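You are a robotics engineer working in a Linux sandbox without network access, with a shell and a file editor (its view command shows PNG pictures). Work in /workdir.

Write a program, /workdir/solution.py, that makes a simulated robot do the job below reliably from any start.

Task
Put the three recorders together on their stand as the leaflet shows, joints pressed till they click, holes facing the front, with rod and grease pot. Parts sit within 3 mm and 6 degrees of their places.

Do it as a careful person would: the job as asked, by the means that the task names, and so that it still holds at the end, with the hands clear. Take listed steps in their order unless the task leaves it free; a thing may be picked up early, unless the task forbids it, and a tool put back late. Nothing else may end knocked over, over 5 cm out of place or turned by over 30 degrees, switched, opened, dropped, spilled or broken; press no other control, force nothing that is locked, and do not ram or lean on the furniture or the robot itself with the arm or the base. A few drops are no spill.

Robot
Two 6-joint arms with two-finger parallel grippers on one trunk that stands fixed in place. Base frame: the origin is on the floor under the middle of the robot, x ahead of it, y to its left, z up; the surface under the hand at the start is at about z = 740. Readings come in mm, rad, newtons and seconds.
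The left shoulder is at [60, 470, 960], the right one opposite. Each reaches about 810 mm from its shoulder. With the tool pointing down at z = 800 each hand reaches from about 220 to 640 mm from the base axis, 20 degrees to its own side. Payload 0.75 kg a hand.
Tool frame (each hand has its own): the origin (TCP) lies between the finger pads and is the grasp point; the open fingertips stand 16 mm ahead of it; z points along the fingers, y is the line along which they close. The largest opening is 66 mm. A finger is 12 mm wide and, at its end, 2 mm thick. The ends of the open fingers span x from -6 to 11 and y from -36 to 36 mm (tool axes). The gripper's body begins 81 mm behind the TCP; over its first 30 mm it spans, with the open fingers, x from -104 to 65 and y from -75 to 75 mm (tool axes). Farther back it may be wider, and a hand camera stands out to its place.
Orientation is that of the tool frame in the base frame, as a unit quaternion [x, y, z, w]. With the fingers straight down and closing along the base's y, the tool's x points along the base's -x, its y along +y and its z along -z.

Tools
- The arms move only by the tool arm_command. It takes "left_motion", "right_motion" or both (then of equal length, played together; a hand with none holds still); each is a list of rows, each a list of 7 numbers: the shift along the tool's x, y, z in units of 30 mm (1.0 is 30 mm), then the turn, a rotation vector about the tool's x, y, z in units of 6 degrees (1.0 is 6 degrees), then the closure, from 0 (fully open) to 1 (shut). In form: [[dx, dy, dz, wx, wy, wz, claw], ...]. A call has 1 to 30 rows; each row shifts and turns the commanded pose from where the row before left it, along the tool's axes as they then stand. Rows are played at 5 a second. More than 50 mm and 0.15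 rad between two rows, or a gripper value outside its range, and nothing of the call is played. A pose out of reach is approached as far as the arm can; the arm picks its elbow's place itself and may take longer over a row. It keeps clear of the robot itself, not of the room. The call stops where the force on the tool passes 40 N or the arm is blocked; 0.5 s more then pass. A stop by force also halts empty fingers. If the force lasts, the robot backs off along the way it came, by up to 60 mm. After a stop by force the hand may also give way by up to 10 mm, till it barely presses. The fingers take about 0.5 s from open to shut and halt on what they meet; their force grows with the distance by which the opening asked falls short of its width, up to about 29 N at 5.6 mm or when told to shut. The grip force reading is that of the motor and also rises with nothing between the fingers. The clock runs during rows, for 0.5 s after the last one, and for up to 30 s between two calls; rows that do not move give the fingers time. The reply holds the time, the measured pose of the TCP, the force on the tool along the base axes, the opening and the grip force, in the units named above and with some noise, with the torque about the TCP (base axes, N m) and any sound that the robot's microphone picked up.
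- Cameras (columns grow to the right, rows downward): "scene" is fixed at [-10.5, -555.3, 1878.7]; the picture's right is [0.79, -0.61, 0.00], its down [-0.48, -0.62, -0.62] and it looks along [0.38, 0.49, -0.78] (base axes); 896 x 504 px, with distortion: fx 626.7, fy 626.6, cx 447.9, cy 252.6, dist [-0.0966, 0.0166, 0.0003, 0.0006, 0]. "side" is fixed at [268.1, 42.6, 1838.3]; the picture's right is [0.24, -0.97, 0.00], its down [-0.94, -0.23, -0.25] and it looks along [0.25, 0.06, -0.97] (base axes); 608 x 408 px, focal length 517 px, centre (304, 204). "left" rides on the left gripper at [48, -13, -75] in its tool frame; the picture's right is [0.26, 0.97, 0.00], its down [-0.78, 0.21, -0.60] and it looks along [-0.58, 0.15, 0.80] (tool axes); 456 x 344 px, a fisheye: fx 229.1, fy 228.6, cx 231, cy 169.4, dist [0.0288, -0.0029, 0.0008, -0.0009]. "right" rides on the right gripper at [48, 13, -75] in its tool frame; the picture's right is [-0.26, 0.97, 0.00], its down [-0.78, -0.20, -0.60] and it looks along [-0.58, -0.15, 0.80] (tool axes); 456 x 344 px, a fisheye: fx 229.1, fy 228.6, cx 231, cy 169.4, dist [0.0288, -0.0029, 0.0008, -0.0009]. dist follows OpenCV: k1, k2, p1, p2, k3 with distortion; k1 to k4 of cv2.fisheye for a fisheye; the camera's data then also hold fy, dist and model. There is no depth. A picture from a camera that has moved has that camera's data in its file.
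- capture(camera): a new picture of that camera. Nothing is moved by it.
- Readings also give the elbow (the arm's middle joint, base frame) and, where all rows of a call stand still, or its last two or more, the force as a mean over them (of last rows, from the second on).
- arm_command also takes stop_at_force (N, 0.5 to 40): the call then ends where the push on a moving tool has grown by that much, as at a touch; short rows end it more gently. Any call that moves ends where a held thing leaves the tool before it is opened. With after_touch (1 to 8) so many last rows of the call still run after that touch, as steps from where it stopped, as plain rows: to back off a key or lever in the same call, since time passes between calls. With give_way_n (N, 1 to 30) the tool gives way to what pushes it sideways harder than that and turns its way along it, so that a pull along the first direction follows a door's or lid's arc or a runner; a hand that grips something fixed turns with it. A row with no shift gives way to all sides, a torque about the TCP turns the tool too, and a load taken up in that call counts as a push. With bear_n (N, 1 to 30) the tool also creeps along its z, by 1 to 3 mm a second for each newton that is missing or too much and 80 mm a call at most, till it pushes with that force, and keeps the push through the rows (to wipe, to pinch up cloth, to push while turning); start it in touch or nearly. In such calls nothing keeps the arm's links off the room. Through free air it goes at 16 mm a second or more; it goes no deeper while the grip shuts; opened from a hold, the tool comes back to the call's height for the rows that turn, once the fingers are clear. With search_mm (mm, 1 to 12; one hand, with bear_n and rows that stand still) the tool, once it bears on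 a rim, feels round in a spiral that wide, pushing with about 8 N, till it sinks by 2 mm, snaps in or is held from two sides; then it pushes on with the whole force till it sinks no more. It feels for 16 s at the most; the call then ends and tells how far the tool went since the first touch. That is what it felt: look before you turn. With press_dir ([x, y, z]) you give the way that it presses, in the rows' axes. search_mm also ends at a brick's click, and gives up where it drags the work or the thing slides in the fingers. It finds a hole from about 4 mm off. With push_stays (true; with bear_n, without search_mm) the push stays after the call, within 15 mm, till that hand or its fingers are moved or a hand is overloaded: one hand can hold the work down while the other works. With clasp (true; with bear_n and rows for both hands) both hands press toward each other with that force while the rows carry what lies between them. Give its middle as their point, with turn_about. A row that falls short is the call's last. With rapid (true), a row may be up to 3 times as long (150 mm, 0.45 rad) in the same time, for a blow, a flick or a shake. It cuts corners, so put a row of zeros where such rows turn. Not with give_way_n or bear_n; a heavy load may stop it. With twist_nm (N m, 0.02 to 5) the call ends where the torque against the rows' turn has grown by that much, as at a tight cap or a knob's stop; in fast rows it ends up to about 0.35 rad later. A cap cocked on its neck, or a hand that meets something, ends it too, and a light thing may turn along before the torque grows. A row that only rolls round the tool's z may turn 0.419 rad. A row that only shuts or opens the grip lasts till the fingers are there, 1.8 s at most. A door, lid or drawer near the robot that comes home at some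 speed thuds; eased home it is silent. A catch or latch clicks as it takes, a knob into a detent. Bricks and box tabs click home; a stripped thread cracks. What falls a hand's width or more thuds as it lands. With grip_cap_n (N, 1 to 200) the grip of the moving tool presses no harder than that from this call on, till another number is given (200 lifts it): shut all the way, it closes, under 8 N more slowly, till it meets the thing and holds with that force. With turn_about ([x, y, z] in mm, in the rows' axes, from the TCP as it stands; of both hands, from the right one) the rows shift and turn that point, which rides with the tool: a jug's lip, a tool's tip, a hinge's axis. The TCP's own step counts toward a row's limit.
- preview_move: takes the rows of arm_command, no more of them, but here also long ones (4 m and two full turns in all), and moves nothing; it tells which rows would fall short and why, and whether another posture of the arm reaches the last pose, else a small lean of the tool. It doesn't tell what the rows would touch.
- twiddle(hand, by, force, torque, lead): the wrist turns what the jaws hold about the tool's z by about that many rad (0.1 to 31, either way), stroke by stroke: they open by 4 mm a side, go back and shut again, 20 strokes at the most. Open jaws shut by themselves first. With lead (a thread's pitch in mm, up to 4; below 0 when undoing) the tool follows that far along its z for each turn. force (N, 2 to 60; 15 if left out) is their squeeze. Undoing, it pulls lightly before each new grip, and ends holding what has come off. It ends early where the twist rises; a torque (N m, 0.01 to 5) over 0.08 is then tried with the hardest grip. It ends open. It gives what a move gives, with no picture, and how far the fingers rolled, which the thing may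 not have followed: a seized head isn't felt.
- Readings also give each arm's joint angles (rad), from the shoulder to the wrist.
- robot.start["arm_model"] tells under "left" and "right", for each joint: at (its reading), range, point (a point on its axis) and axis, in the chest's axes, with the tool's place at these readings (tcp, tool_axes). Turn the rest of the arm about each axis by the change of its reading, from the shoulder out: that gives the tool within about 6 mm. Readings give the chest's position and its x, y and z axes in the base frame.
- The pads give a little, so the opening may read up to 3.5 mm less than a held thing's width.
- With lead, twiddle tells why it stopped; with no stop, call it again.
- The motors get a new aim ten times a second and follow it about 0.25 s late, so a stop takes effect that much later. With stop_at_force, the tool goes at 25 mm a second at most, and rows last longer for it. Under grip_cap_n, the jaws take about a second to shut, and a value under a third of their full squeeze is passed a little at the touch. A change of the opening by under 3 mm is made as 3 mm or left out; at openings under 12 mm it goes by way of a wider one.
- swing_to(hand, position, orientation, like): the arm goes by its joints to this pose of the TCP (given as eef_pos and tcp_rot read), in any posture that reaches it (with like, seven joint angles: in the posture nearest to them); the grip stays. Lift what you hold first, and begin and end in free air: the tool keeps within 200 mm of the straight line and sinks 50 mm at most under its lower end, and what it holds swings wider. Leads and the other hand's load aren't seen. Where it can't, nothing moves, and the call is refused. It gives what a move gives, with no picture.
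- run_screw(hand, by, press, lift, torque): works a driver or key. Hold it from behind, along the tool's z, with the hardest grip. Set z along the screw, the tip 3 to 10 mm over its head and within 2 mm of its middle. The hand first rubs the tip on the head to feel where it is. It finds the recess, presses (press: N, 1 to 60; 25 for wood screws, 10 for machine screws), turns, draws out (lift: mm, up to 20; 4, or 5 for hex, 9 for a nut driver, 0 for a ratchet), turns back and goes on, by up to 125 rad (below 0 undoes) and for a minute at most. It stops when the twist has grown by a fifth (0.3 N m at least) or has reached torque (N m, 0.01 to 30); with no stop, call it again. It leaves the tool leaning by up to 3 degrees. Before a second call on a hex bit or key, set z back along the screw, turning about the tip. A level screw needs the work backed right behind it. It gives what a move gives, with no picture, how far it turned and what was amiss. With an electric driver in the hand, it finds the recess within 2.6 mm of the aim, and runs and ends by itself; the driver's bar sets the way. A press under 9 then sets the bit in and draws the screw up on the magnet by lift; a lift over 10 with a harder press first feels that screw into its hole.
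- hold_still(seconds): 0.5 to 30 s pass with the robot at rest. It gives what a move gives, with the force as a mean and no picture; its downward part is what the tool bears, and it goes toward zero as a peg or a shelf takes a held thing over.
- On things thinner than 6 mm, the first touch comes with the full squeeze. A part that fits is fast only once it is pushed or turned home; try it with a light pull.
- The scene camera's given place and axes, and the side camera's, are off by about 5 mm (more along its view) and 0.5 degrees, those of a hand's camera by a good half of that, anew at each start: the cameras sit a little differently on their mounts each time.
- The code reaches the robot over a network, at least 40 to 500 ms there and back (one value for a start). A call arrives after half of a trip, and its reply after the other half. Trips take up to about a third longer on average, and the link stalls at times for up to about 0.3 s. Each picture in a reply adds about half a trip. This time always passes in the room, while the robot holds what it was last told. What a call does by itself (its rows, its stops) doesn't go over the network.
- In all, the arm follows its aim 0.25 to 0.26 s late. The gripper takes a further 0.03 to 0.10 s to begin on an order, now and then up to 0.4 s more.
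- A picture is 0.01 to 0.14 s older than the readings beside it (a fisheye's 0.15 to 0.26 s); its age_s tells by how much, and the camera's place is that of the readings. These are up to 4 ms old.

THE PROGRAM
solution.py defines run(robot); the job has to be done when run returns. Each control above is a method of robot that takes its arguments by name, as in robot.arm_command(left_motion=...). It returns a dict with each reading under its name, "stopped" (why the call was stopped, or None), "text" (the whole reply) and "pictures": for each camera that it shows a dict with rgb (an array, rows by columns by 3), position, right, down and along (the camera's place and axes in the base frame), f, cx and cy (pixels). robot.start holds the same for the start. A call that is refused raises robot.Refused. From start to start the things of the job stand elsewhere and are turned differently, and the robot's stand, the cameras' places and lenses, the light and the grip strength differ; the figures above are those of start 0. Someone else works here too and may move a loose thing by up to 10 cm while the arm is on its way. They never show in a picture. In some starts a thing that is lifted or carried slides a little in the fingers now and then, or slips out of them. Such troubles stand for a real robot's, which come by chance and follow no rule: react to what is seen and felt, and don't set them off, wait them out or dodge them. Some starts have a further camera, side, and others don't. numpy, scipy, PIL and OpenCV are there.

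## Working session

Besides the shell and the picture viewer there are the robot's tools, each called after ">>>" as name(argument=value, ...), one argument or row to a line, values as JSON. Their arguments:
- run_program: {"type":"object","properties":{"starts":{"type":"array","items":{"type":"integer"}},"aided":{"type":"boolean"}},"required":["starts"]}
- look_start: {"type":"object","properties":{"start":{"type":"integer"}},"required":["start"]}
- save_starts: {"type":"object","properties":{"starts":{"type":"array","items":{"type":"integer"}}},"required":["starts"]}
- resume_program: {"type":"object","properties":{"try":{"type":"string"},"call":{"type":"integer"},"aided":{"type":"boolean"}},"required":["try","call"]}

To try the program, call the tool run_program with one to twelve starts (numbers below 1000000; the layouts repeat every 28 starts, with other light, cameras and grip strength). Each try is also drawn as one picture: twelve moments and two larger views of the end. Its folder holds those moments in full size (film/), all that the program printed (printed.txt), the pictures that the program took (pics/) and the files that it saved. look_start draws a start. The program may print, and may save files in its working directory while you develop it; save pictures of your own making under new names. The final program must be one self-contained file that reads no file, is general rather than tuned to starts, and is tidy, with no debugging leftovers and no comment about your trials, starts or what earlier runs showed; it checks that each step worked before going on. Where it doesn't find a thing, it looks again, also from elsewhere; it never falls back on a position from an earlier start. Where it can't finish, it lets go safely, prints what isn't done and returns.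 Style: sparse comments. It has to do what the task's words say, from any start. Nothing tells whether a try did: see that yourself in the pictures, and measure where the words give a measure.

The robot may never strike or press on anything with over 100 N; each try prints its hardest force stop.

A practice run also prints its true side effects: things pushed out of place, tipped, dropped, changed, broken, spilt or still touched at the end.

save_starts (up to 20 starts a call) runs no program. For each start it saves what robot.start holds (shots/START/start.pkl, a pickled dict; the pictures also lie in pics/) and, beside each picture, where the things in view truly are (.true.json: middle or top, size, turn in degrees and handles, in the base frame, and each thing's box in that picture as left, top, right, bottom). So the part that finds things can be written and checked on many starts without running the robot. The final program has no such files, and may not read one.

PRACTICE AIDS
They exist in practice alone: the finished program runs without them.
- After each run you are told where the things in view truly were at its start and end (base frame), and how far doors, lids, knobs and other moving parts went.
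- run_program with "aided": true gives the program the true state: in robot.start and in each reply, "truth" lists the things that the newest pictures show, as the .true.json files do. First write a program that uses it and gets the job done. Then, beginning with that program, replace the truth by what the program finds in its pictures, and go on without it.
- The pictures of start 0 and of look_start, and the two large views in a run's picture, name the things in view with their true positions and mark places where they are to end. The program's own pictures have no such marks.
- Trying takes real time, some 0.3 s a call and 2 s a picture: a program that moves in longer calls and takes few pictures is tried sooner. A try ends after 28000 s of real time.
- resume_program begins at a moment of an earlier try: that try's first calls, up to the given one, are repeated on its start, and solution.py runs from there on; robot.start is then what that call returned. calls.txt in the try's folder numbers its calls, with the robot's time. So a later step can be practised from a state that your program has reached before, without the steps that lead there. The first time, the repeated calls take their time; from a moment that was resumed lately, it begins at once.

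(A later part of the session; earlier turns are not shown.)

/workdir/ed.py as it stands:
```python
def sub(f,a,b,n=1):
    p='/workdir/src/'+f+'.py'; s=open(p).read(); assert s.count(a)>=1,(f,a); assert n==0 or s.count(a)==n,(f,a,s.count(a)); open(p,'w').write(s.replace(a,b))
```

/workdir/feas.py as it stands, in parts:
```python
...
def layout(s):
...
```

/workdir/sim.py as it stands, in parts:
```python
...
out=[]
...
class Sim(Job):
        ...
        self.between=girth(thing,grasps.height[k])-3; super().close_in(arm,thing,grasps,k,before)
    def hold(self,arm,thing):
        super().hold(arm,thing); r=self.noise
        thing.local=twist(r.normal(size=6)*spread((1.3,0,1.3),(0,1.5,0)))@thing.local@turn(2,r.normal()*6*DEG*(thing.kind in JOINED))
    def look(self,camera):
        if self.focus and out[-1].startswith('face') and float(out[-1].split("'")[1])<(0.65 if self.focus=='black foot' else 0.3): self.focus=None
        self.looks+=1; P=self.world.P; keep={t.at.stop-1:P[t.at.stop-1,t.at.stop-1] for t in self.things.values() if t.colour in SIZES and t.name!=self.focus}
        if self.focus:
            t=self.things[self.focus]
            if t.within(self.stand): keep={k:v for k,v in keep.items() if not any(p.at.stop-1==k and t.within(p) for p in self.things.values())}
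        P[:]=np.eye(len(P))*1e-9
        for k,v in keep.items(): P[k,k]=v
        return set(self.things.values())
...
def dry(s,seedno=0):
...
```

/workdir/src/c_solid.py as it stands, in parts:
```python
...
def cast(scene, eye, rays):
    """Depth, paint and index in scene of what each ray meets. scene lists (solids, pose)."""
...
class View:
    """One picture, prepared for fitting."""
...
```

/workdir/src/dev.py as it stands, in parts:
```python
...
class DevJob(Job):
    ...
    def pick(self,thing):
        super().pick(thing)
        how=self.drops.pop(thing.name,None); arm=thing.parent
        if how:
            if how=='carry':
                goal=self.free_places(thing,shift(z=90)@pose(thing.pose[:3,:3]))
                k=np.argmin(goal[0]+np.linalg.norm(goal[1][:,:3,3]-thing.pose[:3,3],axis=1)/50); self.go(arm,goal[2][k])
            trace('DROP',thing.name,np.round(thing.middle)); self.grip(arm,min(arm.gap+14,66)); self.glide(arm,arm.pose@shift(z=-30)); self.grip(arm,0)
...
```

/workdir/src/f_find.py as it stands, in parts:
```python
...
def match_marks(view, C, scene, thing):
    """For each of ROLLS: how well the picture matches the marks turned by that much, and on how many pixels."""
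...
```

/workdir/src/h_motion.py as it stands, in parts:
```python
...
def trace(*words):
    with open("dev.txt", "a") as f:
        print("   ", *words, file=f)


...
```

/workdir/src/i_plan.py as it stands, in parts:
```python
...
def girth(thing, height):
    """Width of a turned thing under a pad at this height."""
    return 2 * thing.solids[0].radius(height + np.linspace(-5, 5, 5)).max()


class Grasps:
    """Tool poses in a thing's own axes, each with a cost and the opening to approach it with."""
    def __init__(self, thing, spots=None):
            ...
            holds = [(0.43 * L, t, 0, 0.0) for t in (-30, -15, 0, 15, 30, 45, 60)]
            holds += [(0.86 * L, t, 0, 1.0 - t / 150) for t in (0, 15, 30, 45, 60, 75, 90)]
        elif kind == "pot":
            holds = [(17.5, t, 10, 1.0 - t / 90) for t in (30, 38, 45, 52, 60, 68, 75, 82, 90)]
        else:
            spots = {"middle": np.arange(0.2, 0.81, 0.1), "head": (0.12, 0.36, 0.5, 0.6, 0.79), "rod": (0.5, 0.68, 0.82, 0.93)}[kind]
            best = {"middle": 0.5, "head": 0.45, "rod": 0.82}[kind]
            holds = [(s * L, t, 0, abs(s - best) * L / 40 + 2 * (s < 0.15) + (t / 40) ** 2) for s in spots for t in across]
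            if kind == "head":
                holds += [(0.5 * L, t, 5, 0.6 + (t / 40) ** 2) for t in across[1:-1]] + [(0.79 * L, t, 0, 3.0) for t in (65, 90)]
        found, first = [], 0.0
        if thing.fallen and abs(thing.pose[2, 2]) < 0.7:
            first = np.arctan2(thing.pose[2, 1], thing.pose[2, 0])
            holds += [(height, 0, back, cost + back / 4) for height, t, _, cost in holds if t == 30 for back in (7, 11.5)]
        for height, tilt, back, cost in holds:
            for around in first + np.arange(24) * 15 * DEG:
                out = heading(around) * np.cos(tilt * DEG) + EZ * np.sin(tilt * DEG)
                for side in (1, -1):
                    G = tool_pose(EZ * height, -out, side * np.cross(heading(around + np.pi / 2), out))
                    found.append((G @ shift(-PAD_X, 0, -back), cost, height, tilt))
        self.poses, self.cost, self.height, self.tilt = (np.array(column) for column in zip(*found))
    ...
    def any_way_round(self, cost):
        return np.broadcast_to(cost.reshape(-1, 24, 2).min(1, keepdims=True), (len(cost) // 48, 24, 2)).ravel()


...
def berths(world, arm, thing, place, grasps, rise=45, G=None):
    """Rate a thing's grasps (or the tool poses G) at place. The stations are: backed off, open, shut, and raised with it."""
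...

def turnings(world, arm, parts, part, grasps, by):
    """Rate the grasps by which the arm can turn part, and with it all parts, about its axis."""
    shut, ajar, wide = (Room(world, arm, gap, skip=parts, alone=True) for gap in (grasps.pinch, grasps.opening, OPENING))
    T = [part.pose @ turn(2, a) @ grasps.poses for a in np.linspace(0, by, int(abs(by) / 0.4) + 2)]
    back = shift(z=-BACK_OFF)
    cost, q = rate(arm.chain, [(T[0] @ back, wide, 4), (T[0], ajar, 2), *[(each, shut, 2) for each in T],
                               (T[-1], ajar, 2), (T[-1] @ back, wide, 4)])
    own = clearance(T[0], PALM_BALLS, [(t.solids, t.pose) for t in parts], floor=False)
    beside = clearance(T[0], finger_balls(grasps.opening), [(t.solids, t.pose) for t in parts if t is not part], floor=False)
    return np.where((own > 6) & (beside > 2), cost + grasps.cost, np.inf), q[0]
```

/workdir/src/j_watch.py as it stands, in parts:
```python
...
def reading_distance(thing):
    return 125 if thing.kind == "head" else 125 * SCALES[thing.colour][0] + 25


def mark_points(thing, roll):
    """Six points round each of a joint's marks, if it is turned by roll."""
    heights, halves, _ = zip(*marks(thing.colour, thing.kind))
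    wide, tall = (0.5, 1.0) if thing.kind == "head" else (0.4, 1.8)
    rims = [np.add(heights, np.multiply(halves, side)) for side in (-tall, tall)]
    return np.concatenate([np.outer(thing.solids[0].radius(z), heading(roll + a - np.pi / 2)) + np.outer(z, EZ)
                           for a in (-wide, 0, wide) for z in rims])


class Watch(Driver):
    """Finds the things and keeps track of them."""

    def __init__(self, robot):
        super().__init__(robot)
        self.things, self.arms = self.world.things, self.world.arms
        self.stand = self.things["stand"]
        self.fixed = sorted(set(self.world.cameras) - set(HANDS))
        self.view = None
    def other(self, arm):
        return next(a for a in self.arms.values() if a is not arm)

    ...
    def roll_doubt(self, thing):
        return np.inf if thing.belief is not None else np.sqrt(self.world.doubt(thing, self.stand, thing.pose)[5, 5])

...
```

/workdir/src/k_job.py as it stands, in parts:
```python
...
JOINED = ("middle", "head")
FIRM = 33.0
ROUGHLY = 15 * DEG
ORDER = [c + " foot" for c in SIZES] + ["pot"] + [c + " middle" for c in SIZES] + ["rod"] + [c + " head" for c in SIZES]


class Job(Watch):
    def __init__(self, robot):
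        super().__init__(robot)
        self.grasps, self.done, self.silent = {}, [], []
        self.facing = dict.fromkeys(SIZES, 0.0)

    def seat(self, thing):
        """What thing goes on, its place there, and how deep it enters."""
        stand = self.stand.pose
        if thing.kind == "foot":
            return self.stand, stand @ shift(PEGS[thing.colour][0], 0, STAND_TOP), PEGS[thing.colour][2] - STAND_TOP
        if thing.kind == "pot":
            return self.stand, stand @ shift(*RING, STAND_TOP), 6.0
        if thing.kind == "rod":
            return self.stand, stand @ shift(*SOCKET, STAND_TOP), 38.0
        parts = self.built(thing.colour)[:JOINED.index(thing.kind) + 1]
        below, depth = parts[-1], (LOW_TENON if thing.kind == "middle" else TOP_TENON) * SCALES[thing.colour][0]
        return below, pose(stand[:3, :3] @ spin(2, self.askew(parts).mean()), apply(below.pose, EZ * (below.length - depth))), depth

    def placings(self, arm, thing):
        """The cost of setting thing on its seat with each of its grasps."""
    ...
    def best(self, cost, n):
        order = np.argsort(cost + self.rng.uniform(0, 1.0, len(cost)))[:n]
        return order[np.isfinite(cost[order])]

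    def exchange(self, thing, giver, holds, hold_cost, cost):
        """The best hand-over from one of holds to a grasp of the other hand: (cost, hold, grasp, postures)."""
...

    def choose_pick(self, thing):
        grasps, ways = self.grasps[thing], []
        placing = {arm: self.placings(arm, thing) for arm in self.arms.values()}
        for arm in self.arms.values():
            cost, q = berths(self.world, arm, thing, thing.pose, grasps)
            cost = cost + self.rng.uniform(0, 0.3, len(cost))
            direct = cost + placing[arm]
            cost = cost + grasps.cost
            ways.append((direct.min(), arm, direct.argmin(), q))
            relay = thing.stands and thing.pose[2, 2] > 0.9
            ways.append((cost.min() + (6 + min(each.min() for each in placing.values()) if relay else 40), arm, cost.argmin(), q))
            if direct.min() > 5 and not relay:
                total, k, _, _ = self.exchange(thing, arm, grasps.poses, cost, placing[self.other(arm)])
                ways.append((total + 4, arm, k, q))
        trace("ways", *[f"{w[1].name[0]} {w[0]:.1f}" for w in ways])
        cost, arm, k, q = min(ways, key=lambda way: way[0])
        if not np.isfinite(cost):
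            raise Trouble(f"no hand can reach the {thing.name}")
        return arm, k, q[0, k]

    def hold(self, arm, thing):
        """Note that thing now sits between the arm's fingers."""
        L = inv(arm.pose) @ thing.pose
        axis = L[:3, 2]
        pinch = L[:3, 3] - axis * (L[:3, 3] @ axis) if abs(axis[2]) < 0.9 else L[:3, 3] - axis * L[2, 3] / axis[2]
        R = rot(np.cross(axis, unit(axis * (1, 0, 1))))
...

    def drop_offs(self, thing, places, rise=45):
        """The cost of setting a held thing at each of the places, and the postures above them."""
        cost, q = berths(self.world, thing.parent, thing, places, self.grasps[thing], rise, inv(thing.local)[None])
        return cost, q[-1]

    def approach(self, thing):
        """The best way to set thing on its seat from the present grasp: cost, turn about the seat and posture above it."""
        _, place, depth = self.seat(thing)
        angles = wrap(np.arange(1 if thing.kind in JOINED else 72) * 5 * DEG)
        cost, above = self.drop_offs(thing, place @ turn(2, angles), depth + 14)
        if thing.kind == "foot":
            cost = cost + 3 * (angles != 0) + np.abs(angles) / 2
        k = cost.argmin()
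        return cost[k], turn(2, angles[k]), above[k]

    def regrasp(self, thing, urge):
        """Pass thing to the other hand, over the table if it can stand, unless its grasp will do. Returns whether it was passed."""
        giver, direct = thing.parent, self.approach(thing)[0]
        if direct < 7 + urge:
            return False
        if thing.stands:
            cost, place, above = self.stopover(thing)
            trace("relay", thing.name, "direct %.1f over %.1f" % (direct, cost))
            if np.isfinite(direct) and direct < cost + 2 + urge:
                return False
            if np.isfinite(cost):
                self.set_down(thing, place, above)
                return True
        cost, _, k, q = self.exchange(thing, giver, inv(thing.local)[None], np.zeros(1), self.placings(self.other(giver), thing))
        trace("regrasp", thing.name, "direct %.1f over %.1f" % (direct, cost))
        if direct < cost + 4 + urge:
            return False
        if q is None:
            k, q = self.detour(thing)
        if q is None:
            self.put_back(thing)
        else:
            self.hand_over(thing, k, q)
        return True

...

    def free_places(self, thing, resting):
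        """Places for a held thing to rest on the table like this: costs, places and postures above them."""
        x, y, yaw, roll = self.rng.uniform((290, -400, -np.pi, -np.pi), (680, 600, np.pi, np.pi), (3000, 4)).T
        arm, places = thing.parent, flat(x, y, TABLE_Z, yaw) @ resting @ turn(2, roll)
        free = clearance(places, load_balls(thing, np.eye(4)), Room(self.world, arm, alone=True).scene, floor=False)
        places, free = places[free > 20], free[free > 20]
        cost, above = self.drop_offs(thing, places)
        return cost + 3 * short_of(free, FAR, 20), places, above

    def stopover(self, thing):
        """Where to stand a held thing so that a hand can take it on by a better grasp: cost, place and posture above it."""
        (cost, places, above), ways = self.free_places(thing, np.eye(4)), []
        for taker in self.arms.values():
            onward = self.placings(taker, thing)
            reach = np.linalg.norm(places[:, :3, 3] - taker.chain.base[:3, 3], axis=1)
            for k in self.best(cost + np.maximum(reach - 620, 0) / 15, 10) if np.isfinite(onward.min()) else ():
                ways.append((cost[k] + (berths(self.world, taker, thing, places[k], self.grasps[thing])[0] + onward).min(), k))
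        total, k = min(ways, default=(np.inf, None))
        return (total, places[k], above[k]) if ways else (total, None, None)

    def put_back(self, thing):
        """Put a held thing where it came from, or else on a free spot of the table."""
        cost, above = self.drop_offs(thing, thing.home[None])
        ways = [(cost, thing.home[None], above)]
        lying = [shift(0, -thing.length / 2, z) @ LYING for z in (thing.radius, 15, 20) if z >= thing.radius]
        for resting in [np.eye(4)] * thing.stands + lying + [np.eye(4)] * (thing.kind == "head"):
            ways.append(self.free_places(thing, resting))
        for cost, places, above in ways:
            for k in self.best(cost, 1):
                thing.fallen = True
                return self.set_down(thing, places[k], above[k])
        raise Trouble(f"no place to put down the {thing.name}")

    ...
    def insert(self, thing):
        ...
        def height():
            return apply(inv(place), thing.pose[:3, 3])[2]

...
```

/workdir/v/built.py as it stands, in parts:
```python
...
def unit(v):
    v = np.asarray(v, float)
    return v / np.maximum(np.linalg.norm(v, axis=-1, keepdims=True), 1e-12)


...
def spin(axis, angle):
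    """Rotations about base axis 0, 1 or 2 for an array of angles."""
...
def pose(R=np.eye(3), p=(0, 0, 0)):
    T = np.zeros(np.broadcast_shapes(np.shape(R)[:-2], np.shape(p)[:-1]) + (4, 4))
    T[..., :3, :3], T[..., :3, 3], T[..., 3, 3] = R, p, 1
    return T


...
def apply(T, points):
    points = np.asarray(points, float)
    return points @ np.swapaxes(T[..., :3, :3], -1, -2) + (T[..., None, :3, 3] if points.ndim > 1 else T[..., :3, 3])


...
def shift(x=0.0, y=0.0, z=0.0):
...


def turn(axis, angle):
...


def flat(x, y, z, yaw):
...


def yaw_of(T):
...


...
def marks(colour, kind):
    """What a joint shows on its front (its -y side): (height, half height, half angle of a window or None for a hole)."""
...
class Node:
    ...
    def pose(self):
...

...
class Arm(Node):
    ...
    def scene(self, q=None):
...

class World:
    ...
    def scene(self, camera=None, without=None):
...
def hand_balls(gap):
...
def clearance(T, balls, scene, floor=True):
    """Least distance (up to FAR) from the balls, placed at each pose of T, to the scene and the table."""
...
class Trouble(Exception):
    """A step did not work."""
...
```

```bash
cd /workdir; head -50 v/sim_1.txt | cut -c1-150; cat feas.py | head -30
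```

```text
ways l inf l inf r inf r 7.3
took black foot right h 23 tilt 45 gap 13.1 of 16.1
relay black foot direct inf over inf
regrasp black foot direct inf over inf
face black foot table ('0.51', 'right')
face black foot table ('0.55', 'right')
face black foot table ('0.48', 'right')
ways l inf l inf r inf r 7.4
took black foot right h 23 tilt 30 gap 13.1 of 16.1
relay black foot direct inf over inf
regrasp black foot direct inf over inf
face black foot table ('0.56', 'right')
face black foot table ('0.48', 'right')
face black foot table ('0.49', 'right')
ways l inf l inf r inf r 7.4
took black foot right h 23 tilt 30 gap 13.1 of 16.1
relay black foot direct inf over inf
regrasp black foot direct inf over inf
face black foot table ('0.51', 'right')
face black foot table ('0.51', 'right')
face black foot table ('0.52', 'right')
ways l inf l inf r inf r 7.4
took black foot right h 23 tilt 45 gap 13.1 of 16.1
relay black foot direct inf over inf
regrasp black foot direct inf over inf
face black foot table ('0.49', 'right')
face black foot table ('0.46', 'right')
face black foot table ('0.53', 'right')
ways l inf l inf r inf r 7.4
took black foot right h 23 tilt 45 gap 13.1 of 16.1
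relay black foot direct inf over inf
regrasp black foot direct inf over inf
face black foot table ('0.47', 'right')
face black foot table ('0.48', 'right')
face black foot table ('0.53', 'right')
ways l inf l inf r inf r 7.4
took black foot right h 23 tilt 45 gap 13.1 of 16.1
relay black foot direct inf over inf
regrasp black foot direct inf over inf
face black foot table ('0.49', 'right')
face black foot table ('0.51', 'right')
face black foot table ('0.51', 'right')
ways l inf l inf r inf r 7.3
took black foot right h 23 tilt 45 gap 13.1 of 16.1
relay black foot direct inf over inf
regrasp black foot direct inf over inf
face black foot table ('0.50', 'right')
face black foot table ('0.48', 'right')
face black foot table ('0.54', 'right')
ways l inf l inf r inf r 7.4
import sys; sys.path.insert(0,'/workdir/src')
from dev import *
import json,glob,h_motion
def layout(s):
    start=pickle.load(open(f'/workdir/shots/{s}/start.pkl','rb')); T={}
    for f in glob.glob(f'/workdir/shots/{s}/pics/*.true.json'):
        d=json.load(open(f)); T.update(truths(d if isinstance(d,list) else d.get('things')))
    class R: pass
    r=R(); r.start=start; r.Refused=Exception
    J=Job(r); seed(J.world,T)
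    for n,t in J.things.items():
        if t.local is None: J.world.put(t,None,flat(350,600 if 'short' in n or n in('pot','cream foot') else -400,740,0),spread(1,1))
    return J,T
def seat_it(J,t):
    base,place,_=J.seat(t); t.parent=base; t.local=inv(base.pose)@place
if __name__=='__main__':
  k_job.trace=lambda *a:None
  for s in map(int,sys.argv[1:]):
    J,T=layout(s); out=[]
    for n in ORDER:
        t=J.things[n]; G=J.grasps[t]=Grasps(t)
        pl=[J.placings(a,t) for a in J.arms.values()]
        pk=[berths(J.world,a,t,t.pose,G)[0] for a in J.arms.values()]
        out.append('%4.1f/%4.1f'%(min(p.min() for p in pk),min(p.min() for p in pl)))
        seat_it(J,t)
    st=J.stand.pose; lf=J.things['leaflet'].pose
    print('%2d %4.0f %4.0f %4.0f lf %3.0f%s|'%(s,st[0,3],st[1,3],yaw_of(st)/DEG,lf[0,3],' ' if 'leaflet' in T else '?'),' '.join(out),flush=True)
```

```bash
cd /workdir; export OMP_NUM_THREADS=1 OPENBLAS_NUM_THREADS=1; cat > v/dbg.py <<'EOF'
import sys; sys.path.insert(0,'/workdir')
import sim
from sim import *
def stopover(self,thing):
    cost,places,above=self.free_places(thing,np.eye(4))
    print('held',np.round(thing.local,2),'places',len(cost),np.isfinite(cost).sum(),thing.pose[:3,3])
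    for taker in self.arms.values():
        onward=self.placings(taker,thing); print(taker.name,onward.min(),np.isfinite(onward).sum())
    raise SystemExit
Sim.stopover=stopover
dry(1)
EOF
python3 v/dbg.py; tail -5 v/sim_1.txt
```

```text
held [[ -0.6   -0.34   0.72 -15.47]
 [ -0.5    0.87   0.    -0.  ]
 [ -0.63  -0.36  -0.69  17.23]
 [  0.     0.     0.     1.  ]] places 1439 155 [ 518.89 -294.88  783.17]
left 1.0975409215111291 456
right inf 0
took black foot right h 23 tilt 30 gap 13.1 of 16.1
relay black foot direct inf over inf
regrasp black foot direct inf over inf
!! gave up on the black foot
!! Not in place: black foot, cream foot, brown foot, pot, black middle, cream middle, brown middle, rod, black head, cream head, brown head
```

```bash
cd /workdir; export OMP_NUM_THREADS=1 OPENBLAS_NUM_THREADS=1; cat > v/dbg.py <<'EOF'
import sys; sys.path.insert(0,'/workdir')
import sim
from sim import *
def stopover(self,thing):
    cost,places,above=self.free_places(thing,np.eye(4))
    taker=self.arms['left']; onward=self.placings(taker,thing)
    for n,t in self.things.items():
        if t.parent is None: print(n,np.round(t.pose[:2,3]),round(yaw_of(t.pose)/DEG))
    reach = np.linalg.norm(places[:, :3, 3] - taker.chain.base[:3, 3], axis=1)
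    for k in np.argsort(cost + np.maximum(reach - 620, 0) / 15)[:40]:
        b=berths(self.world, taker, thing, places[k], self.grasps[thing])[0]
        print(np.round(places[k][:2,3]),'%.1f reach %.0f'%(cost[k],reach[k]),b.min(),(b+onward).min())
    raise SystemExit
Sim.stopover=stopover
dry(1)
EOF
python3 v/dbg.py; grep -n "relay\|took black foot" runs/017_start1/dev.txt | head
```

```text
stand [438. 157.] -29
leaflet [795. 190.] -90
pot [610. 569.] -94
long rest [424. -94.] -87
short rest [407. 404.] -119
brown foot [ 444. -247.] 167
cream foot [404. 571.] -133
[ 300. -264.] 0.2 reach 803 inf inf
[ 324. -251.] 1.4 reach 799 inf inf
[ 608. -108.] 2.6 reach 827 inf inf
[ 303. -343.] 0.1 reach 877 inf inf
[ 306. -348.] 0.1 reach 882 inf inf
[ 594. -193.] 0.5 reach 879 inf inf
[ 392. -270.] 3.2 reach 840 inf inf
[ 399. -317.] 0.2 reach 885 inf inf
[ 399. -319.] 0.1 reach 887 inf inf
[ 414. -315.] 0.1 reach 889 inf inf
[ 411. -308.] 1.0 reach 882 inf inf
[ 290. -374.] 0.1 reach 902 inf inf
[ 639. -144.] 2.3 reach 872 inf inf
[ 415. -335.] 0.1 reach 907 inf inf
[ 443. -321.] 0.2 reach 906 inf inf
[ 305. -380.] 0.0 reach 912 inf inf
[ 308. -379.] 0.1 reach 912 inf inf
[ 311. -381.] 0.1 reach 914 inf inf
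[ 398. -349.] 0.1 reach 913 inf inf
[ 311. -380.] 0.1 reach 913 inf inf
[ 422. -305.] 2.2 reach 883 inf inf
[ 533. -282.] 0.2 reach 915 inf inf
[ 481. -314.] 0.2 reach 916 inf inf
[ 308. -386.] 0.1 reach 918 inf inf
[ 524. -290.] 0.2 reach 917 inf inf
[ 329. -383.] 0.0 reach 921 inf inf
[ 394. -357.] 0.2 reach 919 inf inf
[ 409. -342.] 0.7 reach 911 inf inf
[ 483. -311.] 0.5 reach 915 inf inf
[ 527. -291.] 0.2 reach 920 inf inf
[ 469. -311.] 1.1 reach 908 inf inf
[ 330. -386.] 0.1 reach 924 inf inf
[ 311. -391.] 0.1 reach 924 inf inf
[ 377. -368.] 0.2 reach 923 inf inf
[ 466. -330.] 0.2 reach 924 inf inf
[ 472. -318.] 0.7 reach 916 inf inf
[ 552. -262.] 1.2 reach 909 inf inf
[ 452. -317.] 1.4 reach 906 inf inf
[ 426. -351.] 0.1 reach 926 inf inf
[ 537. -293.] 0.2 reach 926 inf inf
82:    took black foot right h 23 tilt 45 off 2.0 gap 15.6 of 16.1
84:    relay black foot direct inf over inf
100:    took black foot right h 23 tilt 45 off 0.7 gap 14.6 of 16.1
102:    relay black foot direct inf over inf
118:    took black foot right h 23 tilt 60 off 0.5 gap 15.0 of 16.1
120:    relay black foot direct inf over 1.2
142:    took black foot left h 47 tilt 90 off 1.6 gap 21.2 of 22.4
240:    relay brown foot direct inf over 1.2
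```

```bash
cd /workdir; export OMP_NUM_THREADS=1 OPENBLAS_NUM_THREADS=1; python3 - <<'EOF'
from ed import sub
p='src/k_job.py'; s=open(p).read()
a=s.index('    def choose_pick(self, thing):'); b=s.index('    def hold(self')
s=s[:a]+'''    def choose_pick(self, thing):
        """The best way to pick up thing, for setting it on its seat or passing it on: arm, grasp, and posture before it."""
        grasps, ways, picks, postures = self.grasps[thing], [], {}, {}
        placing = {arm: self.placings(arm, thing) for arm in self.arms.values()}
        for arm in self.arms.values():
            cost, postures[arm] = berths(self.world, arm, thing, thing.pose, grasps)
            cost = cost + self.rng.uniform(0, 0.3, len(cost)) + [self.tried.count((thing, arm, *kind)) for kind in zip(grasps.height, grasps.tilt)]
            direct, picks[arm] = cost + placing[arm], cost + grasps.cost
            ways += [(direct.min(), arm, direct.argmin()), (picks[arm].min() + 40, arm, picks[arm].argmin())]
        for arm, cost in picks.items():
            if thing.stands and thing.pose[2, 2] > 0.9:
                for k in self.best(np.where(cost == grasps.any_way_round(cost), cost, np.inf), 12):
                    if min(way[0] for way in ways) > cost[k] + 7:
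                        ways.append((cost[k] + 5 + self.stopover(arm, thing, grasps.poses[k])[0], arm, k))
            elif min(way[0] for way in ways) > 5:
                total, k, _, _ = self.exchange(thing, arm, grasps.poses, cost, placing[self.other(arm)])
                ways.append((total + 4, arm, k))
        trace("ways", *[f"{w[1].name[0]} {w[0]:.1f}" for w in ways])
        cost, arm, k = min(ways, key=lambda way: way[0])
        if not np.isfinite(cost):
            raise Trouble(f"no hand can reach the {thing.name}")
        self.tried.append((thing, arm, grasps.height[k], grasps.tilt[k]))
        return arm, k, postures[arm][0, k]

'''+s[b:]
open(p,'w').write(s)
sub('k_job','self.grasps, self.done, self.silent = {}, [], []','self.grasps, self.tried, self.done, self.silent = {}, [], [], []')
sub('k_job','''    def drop_offs(self, thing, places, rise=45):
        """The cost of setting a held thing at each of the places, and the postures above them."""
        cost, q = berths(self.world, thing.parent, thing, places, self.grasps[thing], rise, inv(thing.local)[None])
''','''    def drop_offs(self, arm, thing, G, places, rise=45):
        """The cost of setting a thing, held by the grasp G, at each of the places, and the postures above them."""
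        cost, q = berths(self.world, arm, thing, places, self.grasps[thing], rise, G[None])
''')
sub('k_job','self.drop_offs(thing, place @ turn(2, angles), depth + 14)','self.drop_offs(thing.parent, thing, inv(thing.local), place @ turn(2, angles), depth + 14)')
sub('k_job','cost, place, above = self.stopover(thing)','cost, place, above = self.stopover(giver, thing, inv(thing.local))')
sub('k_job','''    def free_places(self, thing, resting):
        """Places for a held thing to rest on the table like this: costs, places and postures above them."""''','''    def free_places(self, arm, thing, G, resting):
        """Places for a thing to rest on the table like this: costs, places and postures above them."""''')
sub('k_job','arm, places = thing.parent, flat(x, y, TABLE_Z, yaw) @ resting @ turn(2, roll)','places = flat(x, y, TABLE_Z, yaw) @ resting @ turn(2, roll)')
sub('k_job','cost, above = self.drop_offs(thing, places)','cost, above = self.drop_offs(arm, thing, G, places)')
sub('k_job','''    def stopover(self, thing):
        """Where to stand a held thing so''','''    def stopover(self, arm, thing, G):
        """Where to stand a thing so''')
sub('k_job','self.free_places(thing, np.eye(4)), []','self.free_places(arm, thing, G, np.eye(4)), []')
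sub('k_job','''        cost, above = self.drop_offs(thing, thing.home[None])
''','''        arm, G = thing.parent, inv(thing.local)
        cost, above = self.drop_offs(arm, thing, G, thing.home[None])
''')
sub('k_job','ways.append(self.free_places(thing, resting))','ways.append(self.free_places(arm, thing, G, resting))')
sub('dev','self.free_places(thing,shift(z=90)','self.free_places(arm,thing,inv(thing.local),shift(z=90)')
p='sim.py'; s=open(p).read()
s=s.replace("""        self.looks+=1; P=self.world.P;""","""        t=camera in HANDS and self.arms[camera].load
        if t and t.kind in JOINED and not self.focus:
            px=match_marks(View(camera,self.robot.start['pictures'][camera]),self.world.cameras[camera].pose,self.world.scene(camera),t)[1]
            if px[87:94].min()>150: self.focus=t.name; out.append('own'); self.look(camera); self.focus=None; return
        self.looks+=1; P=self.world.P;""")
open(p,'w').write(s)
EOF
cat > simall.sh <<'EOF'
#!/bin/bash
export OMP_NUM_THREADS=1 OPENBLAS_NUM_THREADS=1; cd /workdir
python3 sim.py $(for s in $(seq 1 2 27); do echo $s:$1; done) > v/o1.txt 2>&1 &
python3 sim.py $(for s in $(seq 0 2 27); do echo $s:$1; done) > v/o2.txt 2>&1
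wait; cat v/o1.txt v/o2.txt | sort -n
EOF
chmod +x simall.sh; ./simall.sh 1
```

```text
Still running in the background as job /tmp/bash_jobs.1000/74b2d5394632 (pid 6863).
```

```bash
cat /tmp/bash_jobs.1000/74b2d5394632/std*
```

```text
0 yaw -100 21212221111 0 shows 0 looks 111 cpu 61 []
1 yaw  -28 21112111112 0 shows 0 looks 103 cpu 93 ['BLIND black head']
2 yaw -118 11212221111 0 shows 0 looks 104 cpu 45 []
3 yaw -115 11212221111 0 shows 0 looks 105 cpu 54 []
4 yaw   15 21213222333 0 shows 4 looks 163 cpu 71 []
5 yaw -164 11112221111 0 shows 2 looks 103 cpu 66 []
6 yaw  -97 11212221111 0 shows 0 looks 105 cpu 65 []
7 yaw  -94 21212221111 0 shows 0 looks 111 cpu 60 []
8 yaw  164 21212231112 0 shows 2 looks 125 cpu 67 []
9 yaw  -90 11112221111 0 shows 0 looks 99 cpu 48 []
10 yaw -105 21112221111 0 shows 0 looks 105 cpu 57 []
11 yaw  -77 11212221111 0 shows 0 looks 105 cpu 51 []
12 yaw  -32 21213222111 0 shows 1 looks 124 cpu 73 []
13 yaw  164 11112221111 0 shows 3 looks 106 cpu 43 []
14 yaw   21 22113212422 0 shows 2 looks 148 cpu 64 []
15 yaw  -91 21212221111 0 shows 0 looks 110 cpu 65 []
16 yaw  144 11112221111 0 shows 3 looks 107 cpu 42 []
17 yaw   31 11112212222 0 shows 3 looks 123 cpu 58 []
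18 yaw  -70 11211221111 0 shows 0 looks 100 cpu 54 []
19 yaw -149 21212221111 0 shows 2 looks 113 cpu 55 []
20 yaw  -71 21212221111 0 shows 0 looks 111 cpu 64 []
21 yaw   31 21113222432 0 shows 1 looks 151 cpu 58 []
22 yaw  -88 21212221111 0 shows 0 looks 111 cpu 58 []
23 yaw  -89 11212221111 0 shows 0 looks 106 cpu 49 []
24 yaw -119 11212221111 0 shows 0 looks 104 cpu 61 []
25 yaw  -90 11212221111 0 shows 0 looks 106 cpu 67 []
26 yaw  -90 11212221111 0 shows 0 looks 106 cpu 53 []
27 yaw  -84 11212221111 0 shows 0 looks 105 cpu 57 []
```

```bash
cd /workdir; awk '/== rod/{p=1} /== black head/{p=0} p' v/sim_1.txt | cut -c1-120; awk '/== rod/{p=1} /== black head/{p=0} p' v/sim_14.txt | cut -c1-120
```

```text
== rod
face black middle stand ('1.11', 'right')
askew black [-0.  0.] 0.0 [np.float64(0.0), np.float64(0.0)]
ways l 8.2 l 43.5 r inf r inf l inf r inf
took black head left h 46 tilt 0 gap 16.7 of 19.7
face black head held ('0.00', 'right')
face black head held ('0.00', 'right')
face black head held ('0.00', 'right')
face black head held ('0.00', 'right')
face black head held ('0.00', 'right')
face black head held ('0.00', 'right')
face black head held ('0.00', 'right')
face black head held ('0.00', 'right')
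face black head held ('0.00', 'right')
face black head held ('0.00', 'right')
face black head held ('0.00', 'right')
face black head held ('0.00', 'right')
face black head held ('0.00', 'right')
doubt [0.01 0.03] roll 4.0
doubt [0.01 0.03] roll 4.0
creep -0.0 -0.0 10.0 [0.0, 0.4, -0.4]
creep 0.0 0.0 7.0 [0.0, 0.4, -0.4]
creep -0.0 0.0 4.0 [0.0, 0.4, -0.4]
entered 7.2 of 13.2 [0. 0.] [0.0, 0.4, -0.4]
!! BLIND black head
== rod
face black middle stand ('0.89', 'right')
askew black [-54.73 -54.73] -54.72539087926908 [np.float64(0.0), np.float64(0.0)]
ways l inf l 43.1 r inf r inf l 18.9 r inf
took black head left h 11 tilt -30 gap 21.0 of 24.0
regrasp black head direct inf over 11.0
took black head right h 73 tilt 30 gap 19.8 of 22.8
own
regrasp black head direct inf over 1.0
own
took black head left h 33 tilt 0 gap 16.4 of 19.4
face black head held ('1.12', 'right')
doubt [0.01 0.03] roll 0.0
doubt [0.01 0.03] roll 0.0
creep 0.0 0.0 10.0 [-0.4, -0.9, 0.3]
creep -0.0 0.0 7.0 [-0.4, -0.9, 0.3]
creep 0.0 -0.0 4.0 [-0.4, -0.9, 0.3]
entered 7.2 of 13.2 [0. 0.] [-0.4, -0.9, 0.3]
face black middle stand ('1.15', 'right')
face black head stand ('1.23', 'right')
askew black [-54.73 -54.73 -54.73] -54.72539087926908 [np.float64(0.0), np.float64(0.0), np.float64(0.0)]
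swivel black head by 54.7 cost 2.9
took black head left h 73 tilt 45 gap 19.8 of 22.8
turned 54.7
face black head stand ('0.91', 'right')
askew black [ 0. -0. -0.] -54.72539087926908 [np.float64(0.0), np.float64(0.0), np.float64(0.0)]
```

```bash
cd /workdir; export OMP_NUM_THREADS=1 OPENBLAS_NUM_THREADS=1; python3 - <<'EOF'
from ed import sub
sub('i_plan','''            self.cost = self.cost + 6 * (np.abs(self.height - window) < half + 7) * (np.abs(self.poses[:, 1, 1]) > 0.55)
''','''            hiding = (np.abs(self.height - window) < half + 7) & (np.abs(self.poses[:, 1, 1]) > 0.55)
            self.cost = self.cost + 60 * hiding
''')
EOF
(python3 sim.py 1:2 12:2 21:2 > v/o1.txt 2>&1 &) ; python3 sim.py 1:1 4:2 14:2; sleep 15; cat v/o1.txt; awk '/== rod/{p=1} /== black head/{p=0} p' v/sim_1.txt | cut -c1-120; cat solution.py
```

```text
1 yaw  -28 21112111112 0 shows 0 looks 103 cpu 95 ['BLIND black head']
4 yaw   13 21213232333 0 shows 2 looks 163 cpu 58 []
14 yaw   19 22112212232 0 shows 2 looks 137 cpu 55 []
1 yaw  -30 21211112111 0 shows 0 looks 101 cpu 70 []
12 yaw  -34 21223222111 0 shows 2 looks 132 cpu 88 []
21 yaw   29 21113222432 0 shows 1 looks 152 cpu 58 []
== rod
face black middle stand ('1.11', 'right')
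askew black [-0.  0.] 0.0 [np.float64(0.0), np.float64(0.0)]
ways l 8.2 l 43.5 r inf r inf l inf r inf
took black head left h 46 tilt 0 gap 16.7 of 19.7
face black head held ('0.00', 'right')
face black head held ('0.00', 'right')
face black head held ('0.00', 'right')
face black head held ('0.00', 'right')
face black head held ('0.00', 'right')
face black head held ('0.00', 'right')
face black head held ('0.00', 'right')
face black head held ('0.00', 'right')
face black head held ('0.00', 'right')
face black head held ('0.00', 'right')
face black head held ('0.00', 'right')
face black head held ('0.00', 'right')
face black head held ('0.00', 'right')
doubt [0.01 0.03] roll 4.0
doubt [0.01 0.03] roll 4.0
creep -0.0 -0.0 10.0 [0.0, 0.4, -0.4]
creep 0.0 0.0 7.0 [0.0, 0.4, -0.4]
creep -0.0 0.0 4.0 [0.0, 0.4, -0.4]
entered 7.2 of 13.2 [0. 0.] [0.0, 0.4, -0.4]
!! BLIND black head
import sys; sys.path.insert(0,'/workdir/src')
from dev import *
def run(robot):
    full(robot)
```

```bash
cd /workdir; export OMP_NUM_THREADS=1 OPENBLAS_NUM_THREADS=1; cat > v/dbg.py <<'EOF'
import sys; sys.path.insert(0,'/workdir')
from feas import *
J,T=layout(1); W=J.world; arm=J.arms['left']; view=View('left',J.robot.start['pictures']['left']); rng=np.random.default_rng(0)
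for c in ('black','brown'):
  t=J.things[c+' head']; G=Grasps(t); print(c,'window',marks(c,'head'))
  for cl in range(len(G.cost)//48):
    if abs(G.tilt[cl*48]) in (15,45): continue
    rows=['','']
    for k in range(cl*48,cl*48+48):
        g=G.poses[k]; arm.gap=girth(t,G.height[k])-3; t.parent=arm; t.local=inv(g); arm.load=t
        scene=arm.scene()[:3]+[(t.solids,t.pose)]
        px=match_marks(view,W.cameras['left'].pose,arm.scene()[:2]+[(t.solids,t.pose)],t)[1][87:94].min()
        scene=[(s,inv(t.pose)@S) for s,S in scene]; n=60; points=mark_points(t,0)
        side, rise, around, distance = rng.uniform((-0.8, -0.8, -np.pi, 0.8), (0.8, 0.8, np.pi, 1.4), (n, 4)).T
        facing = spin(2, side - np.pi / 2) @ spin(1, -np.pi / 2 - rise) @ spin(2, around)
        eyes = points[:, 2].mean() * EZ - facing[:, :, 2] * distance[:, None] * reading_distance(t)
        H = pose(facing, eyes) @ turn(0, -12 * DEG) @ inv(W.cameras['right'].local)
        ok=np.flatnonzero(clearance(H, hand_balls(OPENING), scene, floor=False) > 15)
        m=sum((cast(scene, eyes[i], unit(points - eyes[i]))[0] > np.linalg.norm(points - eyes[i], axis=1) - 5).all() for i in ok[:20])
        rows[k%2]+='O' if px>150 else 's' if m>2 else ',' if m else '.'
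    print('h %3.0f tilt %3.0f'%(G.height[cl*48],G.tilt[cl*48]),rows[0],rows[1],'camera up' if G.poses[cl*48][2,0]>0 else 'camera down')
EOF
timeout 550 python3 v/dbg.py
```

```text
black window [(52.3605, 6.460400000000001, 0.4537856055185257)]
h  11 tilt -30 ssssssssss,sss,,s,.,,.ss ssssssssssssssss,OOOOs,s camera down
h  11 tilt   0 ssssssssssssss.,OOOO..ss ssssssssssssss,..OOOO,,s camera down
h  11 tilt  30 ssssssssssssss,.OOOO..,, ,sssssssssssss..,.OOOO,s camera down
h  33 tilt -30 s...,,ss,....s,,..O,,,,. ....,,ss......,,.OOOO,,. camera down
h  33 tilt   0 s,ssssssssss,.....OO.... ,s,ssssssss,s....OOOO.., camera down
h  33 tilt  30 ..,ssssssss.......OO.... ..ssssssss........OOO... camera down
h  46 tilt -30 .....sss,........OO..... ....,ss,,........OOOO... camera down
h  46 tilt   0 ....,,,s,........OOO.... ....,sss,........OOO.... camera down
h  46 tilt  30 ....,ssss........OOO.... ....s,ss,.........OO.... camera down
h  56 tilt -30 ....,ss,,........OO..... ....,sss,........OOO.... camera down
h  56 tilt   0 .....,ss,........OOO.... ....,s,s,........OOO.... camera down
h  56 tilt  30 .....ssss.......,OOO,,.. .....sss,.........OO.... camera down
h  73 tilt -30 sssssssssssss..OOOO..... .sssssssssss.....OOOO... camera down
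h  73 tilt   0 sssssssssssssss,OOOOssss sssssssssssssss,,OOOO,ss camera down
h  73 tilt  30 ssssssssssssssssOOOOssss sssssssssssssssss,OOOOss camera down
h  46 tilt -30 ....ssss,.........O..... ....ssss,........OOO.... camera down
h  46 tilt   0 ....,sss,........OOO.... ....sssss........OOOO... camera down
h  46 tilt  30 ....,sss,........OOO,... ....ssss,.........OO.... camera down
h  73 tilt  65 sssssssssssss.ssOOOOssss ssssssssssssssssssssssss camera down
h  73 tilt  90 ssssssssssssssssOOOsssss ssssOOOssss,ssssssssssss camera down
brown window [(100.5, 12.4, 0.4537856055185257)]
h  21 tilt -30 ssssssssssssssss,...,sss sssssssssssss,,,,,.,ssss camera down
h  21 tilt   0 sssssssssssss,s,OOOO,,,s s,ssssssssssss,.....,,ss camera down
h  21 tilt  30 sssssssssssss,........., ,s,ssssssssss.,.......,, camera down
h  64 tilt -30 ssssssssssssss,s.,...,s, sssssss,ssssss,.,O..,,ss camera down
h  64 tilt   0 sssssssssss,s,,.OOOO.,s, ,ssssssssssssss......,.s camera down
h  64 tilt  30 sssssssssssss...OOOO..., sssssssssssss,,...OOOO., camera down
h  89 tilt -30 ....sssss.......OOO..... ....sssss........OOOO... camera down
h  89 tilt   0 ....ssss,.......OOOO.... ....,sss.........OOOO... camera down
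h  89 tilt  30 ....ssss,.......OOOO.... ....,ssss......,.,OOO... camera down
h 107 tilt -30 ....,ssss.......OOO..... ....,ss,s........OOOO... camera down
h 107 tilt   0 ....,ssss.......OOOO.... ....,,sss........OOOO... camera down
h 107 tilt  30 ....sssss.......OOOO.... ....sssss........,OOO... camera down
h 141 tilt -30 sssssssssssss,,,OOO...,s ssssssssssssss,,.OOOO,ss camera down
h 141 tilt   0 ssssssssssssss,.,,...,ss ssssssssssssssss.OOOO.,s camera down
h 141 tilt  30 ssssssssssssssssssssssss sssssssssssssssss,,,ssss camera down
h  89 tilt -30 ....sssss.......OOO..... ....sssss........OOOO... camera down
h  89 tilt   0 ....sssss.......OOOO.... ....sssss........OOOO... camera down
h  89 tilt  30 ....,ssss.......OOOO.... ....sssss.........OOO... camera down
h 141 tilt  65 ssssssssssssssssOOOOssss ssssssssssssssssssssssss camera down
h 141 tilt  90 ssssssssssssssssssssssss ssssssssssssssssssssssss camera down
```

```bash
cd /workdir; export OMP_NUM_THREADS=1 OPENBLAS_NUM_THREADS=1; python3 - <<'EOF'
from ed import sub
sub('i_plan','''        if kind == "head":
            (window, half, _), = marks(thing.colour, kind)
            hiding = (np.abs(self.height - window) < half + 7) & (np.abs(self.poses[:, 1, 1]) > 0.55)
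            self.cost = self.cost + 60 * hiding
''','')
p='src/j_watch.py'; s=open(p).read()
a=s.index('def mark_points'); b=s.index('class Watch'); mp=s[a:b]; open(p,'w').write(s[:a]+s[b:])
sub('i_plan','def turnings(',mp+'''def hidden(world, arm, thing, G):
    """For grasps of a head: whether the hand hides its window both from its own camera and from the front."""
    (z, half, _), = marks(thing.colour, "head")
    C, r = world.cameras[arm.name].local, girth(thing, z) / 2
    fingers = [(solids, shift(y=side * (r - 1.5))) for side, solids in FINGERS.items()]
    sight = apply(inv(G), mark_points(thing, 0)) - C[:3, 3]
    far, rays = np.linalg.norm(sight, axis=-1), unit(sight)
    seen = (cast(fingers, C[:3, 3], rays.reshape(-1, 3))[0].reshape(far.shape) > far - 2) & (rays @ C[:3, 1] > -0.58)
    x, y, _ = apply(G, C[:3, 3]).T
    ahead = np.array([(0, -r - 8, z, half + 1.5), (0, -r - 25, z, half + 6), (0, -65, z, 20), (0, -110, z, 55)])
    return ~(seen.all(1) & (np.abs(np.arctan2(x, -y)) < 0.5)) & (clearance(inv(G), ahead, fingers + [(PALM, np.eye(4))], floor=False) < 0)


def turnings(''')
sub('k_job','''        if thing.kind == "foot":
            return np.minimum(cost, grasps.any_way_round(cost) + 4)
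''','''        if thing.kind == "head":
            return cost + UNREAD * hidden(self.world, arm, thing, grasps.poses)
        if thing.kind == "foot":
            return np.minimum(cost, grasps.any_way_round(cost) + 4)
''')
sub('k_job','''        if direct < 7 + urge:
''','''        if thing.kind == "head" and self.roll_doubt(thing) > 2 * DEG:
            direct += UNREAD * hidden(self.world, giver, thing, inv(thing.local)[None])[0]
        if direct < 7 + urge:
''')
sub('k_job','ROUGHLY = 15 * DEG\n','ROUGHLY = 15 * DEG\nUNREAD = 45.0\n')
EOF
cat > v/dbg2.py <<'EOF'
import sys; sys.path.insert(0,'/workdir')
from feas import *
J,T=layout(1); W=J.world; arm=J.arms['left']
for c in ('black','brown'):
  t=J.things[c+' head']; G=Grasps(t); t0=time.time(); h=hidden(W,arm,t,G.poses); print(time.time()-t0)
  for cl in range(len(G.cost)//48):
    if abs(G.tilt[cl*48]) in (15,45): continue
    print('h %3.0f tilt %3.0f'%(G.height[cl*48],G.tilt[cl*48]),*[''.join('.' if x else 'o' for x in h[cl*48+s:cl*48+48:2]) for s in (0,1)])
EOF
python3 v/dbg2.py
```

```text
0.01509404182434082
h  11 tilt -30 oooooooooooooo....o....o oooooooooooooo...oooo..o
h  11 tilt   0 ooooooooooooo.....oo.... ooooooooooooo....o......
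h  11 tilt  30 ooooooooooooo....ooo.... ooooooooooooo.....oooo..
h  33 tilt -30 o.....o.....oo....o....o ......o......o...oooo..o
h  33 tilt   0 .ooooooooooo.....ooo.... .ooooooooooo.....oooo...
h  33 tilt  30 ..ooooooooo......ooo.... ..ooooooooo.......ooo...
h  46 tilt -30 .................oo..... .................oooo...
h  46 tilt   0 .................ooo.... .................oooo...
h  46 tilt  30 ......o..........ooo.... ......o...........ooo...
h  56 tilt -30 ......o..........oo..... ......o..........oooo...
h  56 tilt   0 .................ooo.... .................ooo....
h  56 tilt  30 ................oooo.... ..................oo....
h  73 tilt -30 .ooooooooooo...oooo..... ..ooooooooo......ooo....
h  73 tilt   0 ooooooooooooo...oooo.... ooooooooooooo....ooo....
h  73 tilt  30 o....ooo....oo..oooo...o ooo..ooo..oooo....o....o
h  46 tilt -30 .................oo..... .................oooo...
h  46 tilt   0 .................ooo.... .................oooo...
h  46 tilt  30 .....ooo.........ooo.... ......o...........ooo...
h  73 tilt  65 ....ooooo.....oooooo.oo. ....ooooo.....ooooooooo.
h  73 tilt  90 ...ooooooo......ooooo... ....ooooo......ooooooo..
0.014242410659790039
h  21 tilt -30 ooooooooooooooooooo..ooo ooooooooooooooo..ooo..oo
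h  21 tilt   0 ooooooooooooo...oooo.... ooooooooooooo...........
h  21 tilt  30 .ooooooooooo....oooo.... .ooooooooooo............
h  64 tilt -30 oooooooooooooo.oooo....o oooooooooooooo.........o
h  64 tilt   0 ooooooooooooo...oooo.... ooooooooooooo...........
h  64 tilt  30 .ooooooooooo....oooo.... .ooooooooooo......oooo..
h  89 tilt -30 ...............oooo..... .................oooo...
h  89 tilt   0 ......o.........oooo.... .................oooo...
h  89 tilt  30 .....ooo........oooo.... ......o...........oooo..
h 107 tilt -30 ......o.........ooo..... ......o..........oooo...
h 107 tilt   0 ................oooo.... .................oooo...
h 107 tilt  30 ................oooo.... ..................oooo..
h 141 tilt -30 ooooooooooooo..oooo..... .ooooooooooo.....oooo...
h 141 tilt   0 ooooooooooooo........... ooooooooooooo....oooo...
h 141 tilt  30 oooooooooooooo.........o oooooooooooooo....oooo.o
h  89 tilt -30 .....ooo........ooo..... .....ooo.........oooo...
h  89 tilt   0 ......o.........oooo.... .................oooo...
h  89 tilt  30 ....ooooo.......oooo.... ......o...........ooo...
h 141 tilt  65 oooooooooooooooooooooooo oooooooooooooooooooooooo
h 141 tilt  90 oooooooooooooooooooooooo oooooooooooooooooooooooo
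```

```bash
cd /workdir; export OMP_NUM_THREADS=1 OPENBLAS_NUM_THREADS=1; python3 - <<'EOF'
from ed import sub
sub('i_plan','(0, -r - 8, z, half + 1.5)','(0, -r - 12, z, half)')
EOF
python3 v/dbg2.py | sed -n '5,13p'; (python3 sim.py 1:2 12:2 21:2 8:1 13:2 17:2 19:2 > v/o1.txt 2>&1 &) ; python3 sim.py 1:1 4:2 14:2 5:2 16:2 0:2 9:2; sleep 15; cat v/o1.txt
```

```text
h  33 tilt -30 ooo.ooooo.oooo....o....o ooo.ooooo.oooo...oooo..o
h  33 tilt   0 ooooooooooooo....ooo.... ooooooooooooo....oooo...
h  33 tilt  30 .ooooooooooo.....ooo.... .ooooooooooo......ooo...
h  46 tilt -30 ......o..........oo..... ......o..........oooo...
h  46 tilt   0 ......o..........ooo.... ......o..........oooo...
h  46 tilt  30 ....ooooo........ooo.... .....ooo..........ooo...
h  56 tilt -30 ......o..........oo..... .....ooo.........oooo...
h  56 tilt   0 ......o..........ooo.... ......o..........ooo....
h  56 tilt  30 ......o.........oooo.... ......o...........oo....
1 yaw  -28 21112111112 0 shows 0 looks 103 cpu 103 ['BLIND black head']
4 yaw   13 21213232333 0 shows 2 looks 163 cpu 61 []
14 yaw   19 22112212332 0 shows 1 looks 140 cpu 51 []
5 yaw -166 11112221111 0 shows 3 looks 106 cpu 43 []
16 yaw  142 11112221111 0 shows 3 looks 107 cpu 45 []
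0 yaw -102 21212221111 0 shows 0 looks 110 cpu 60 []
9 yaw  -92 11112221111 0 shows 0 looks 99 cpu 59 []
1 yaw  -30 21211112111 0 shows 0 looks 101 cpu 78 []
12 yaw  -34 21223222311 0 shows 1 looks 139 cpu 94 []
21 yaw   29 21113222432 0 shows 1 looks 151 cpu 60 []
8 yaw  164 21212231112 0 shows 2 looks 125 cpu 68 []
13 yaw  162 11112221111 0 shows 3 looks 107 cpu 51 []
17 yaw   29 21113212332 0 shows 1 looks 142 cpu 69 []
```

```bash
cd /workdir; export OMP_NUM_THREADS=1 OPENBLAS_NUM_THREADS=1; sed -n '/def regrasp/,/def detour/p' src/k_job.py; python3 sim.py 1:1; awk '/== rod/{p=1} /== black head/{p=0} p' v/sim_1.txt | cut -c1-120 | uniq
```

```text
    def regrasp(self, thing, urge):
        """Pass thing to the other hand, over the table if it can stand, unless its grasp will do. Returns whether it was passed."""
        giver, direct = thing.parent, self.approach(thing)[0]
        if thing.kind == "head" and self.roll_doubt(thing) > 2 * DEG:
            direct += UNREAD * hidden(self.world, giver, thing, inv(thing.local)[None])[0]
        if direct < 7 + urge:
            return False
        if thing.stands:
            cost, place, above = self.stopover(giver, thing, inv(thing.local))
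            trace("relay", thing.name, "direct %.1f over %.1f" % (direct, cost))
            if np.isfinite(direct) and direct < cost + 2 + urge:
                return False
            if np.isfinite(cost):
                self.set_down(thing, place, above)
                return True
        cost, _, k, q = self.exchange(thing, giver, inv(thing.local)[None], np.zeros(1), self.placings(self.other(giver), thing))
        trace("regrasp", thing.name, "direct %.1f over %.1f" % (direct, cost))
        if direct < cost + 4 + urge:
            return False
        if q is None:
            k, q = self.detour(thing)
        if q is None:
            self.put_back(thing)
        else:
            self.hand_over(thing, k, q)
        return True

    def detour(self, thing):
1 yaw  -28 21112111112 0 shows 0 looks 103 cpu 96 ['BLIND black head']
== rod
face black middle stand ('1.11', 'right')
askew black [-0.  0.] 0.0 [np.float64(0.0), np.float64(0.0)]
ways l 8.2 l 43.5 r inf r inf l 17.8 r inf
took black head left h 46 tilt 0 gap 16.7 of 19.7
face black head held ('0.00', 'right')
doubt [0.01 0.03] roll 4.0
creep -0.0 -0.0 10.0 [0.0, 0.4, -0.4]
creep 0.0 0.0 7.0 [0.0, 0.4, -0.4]
creep -0.0 0.0 4.0 [0.0, 0.4, -0.4]
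entered 7.2 of 13.2 [0. 0.] [0.0, 0.4, -0.4]
!! BLIND black head
```

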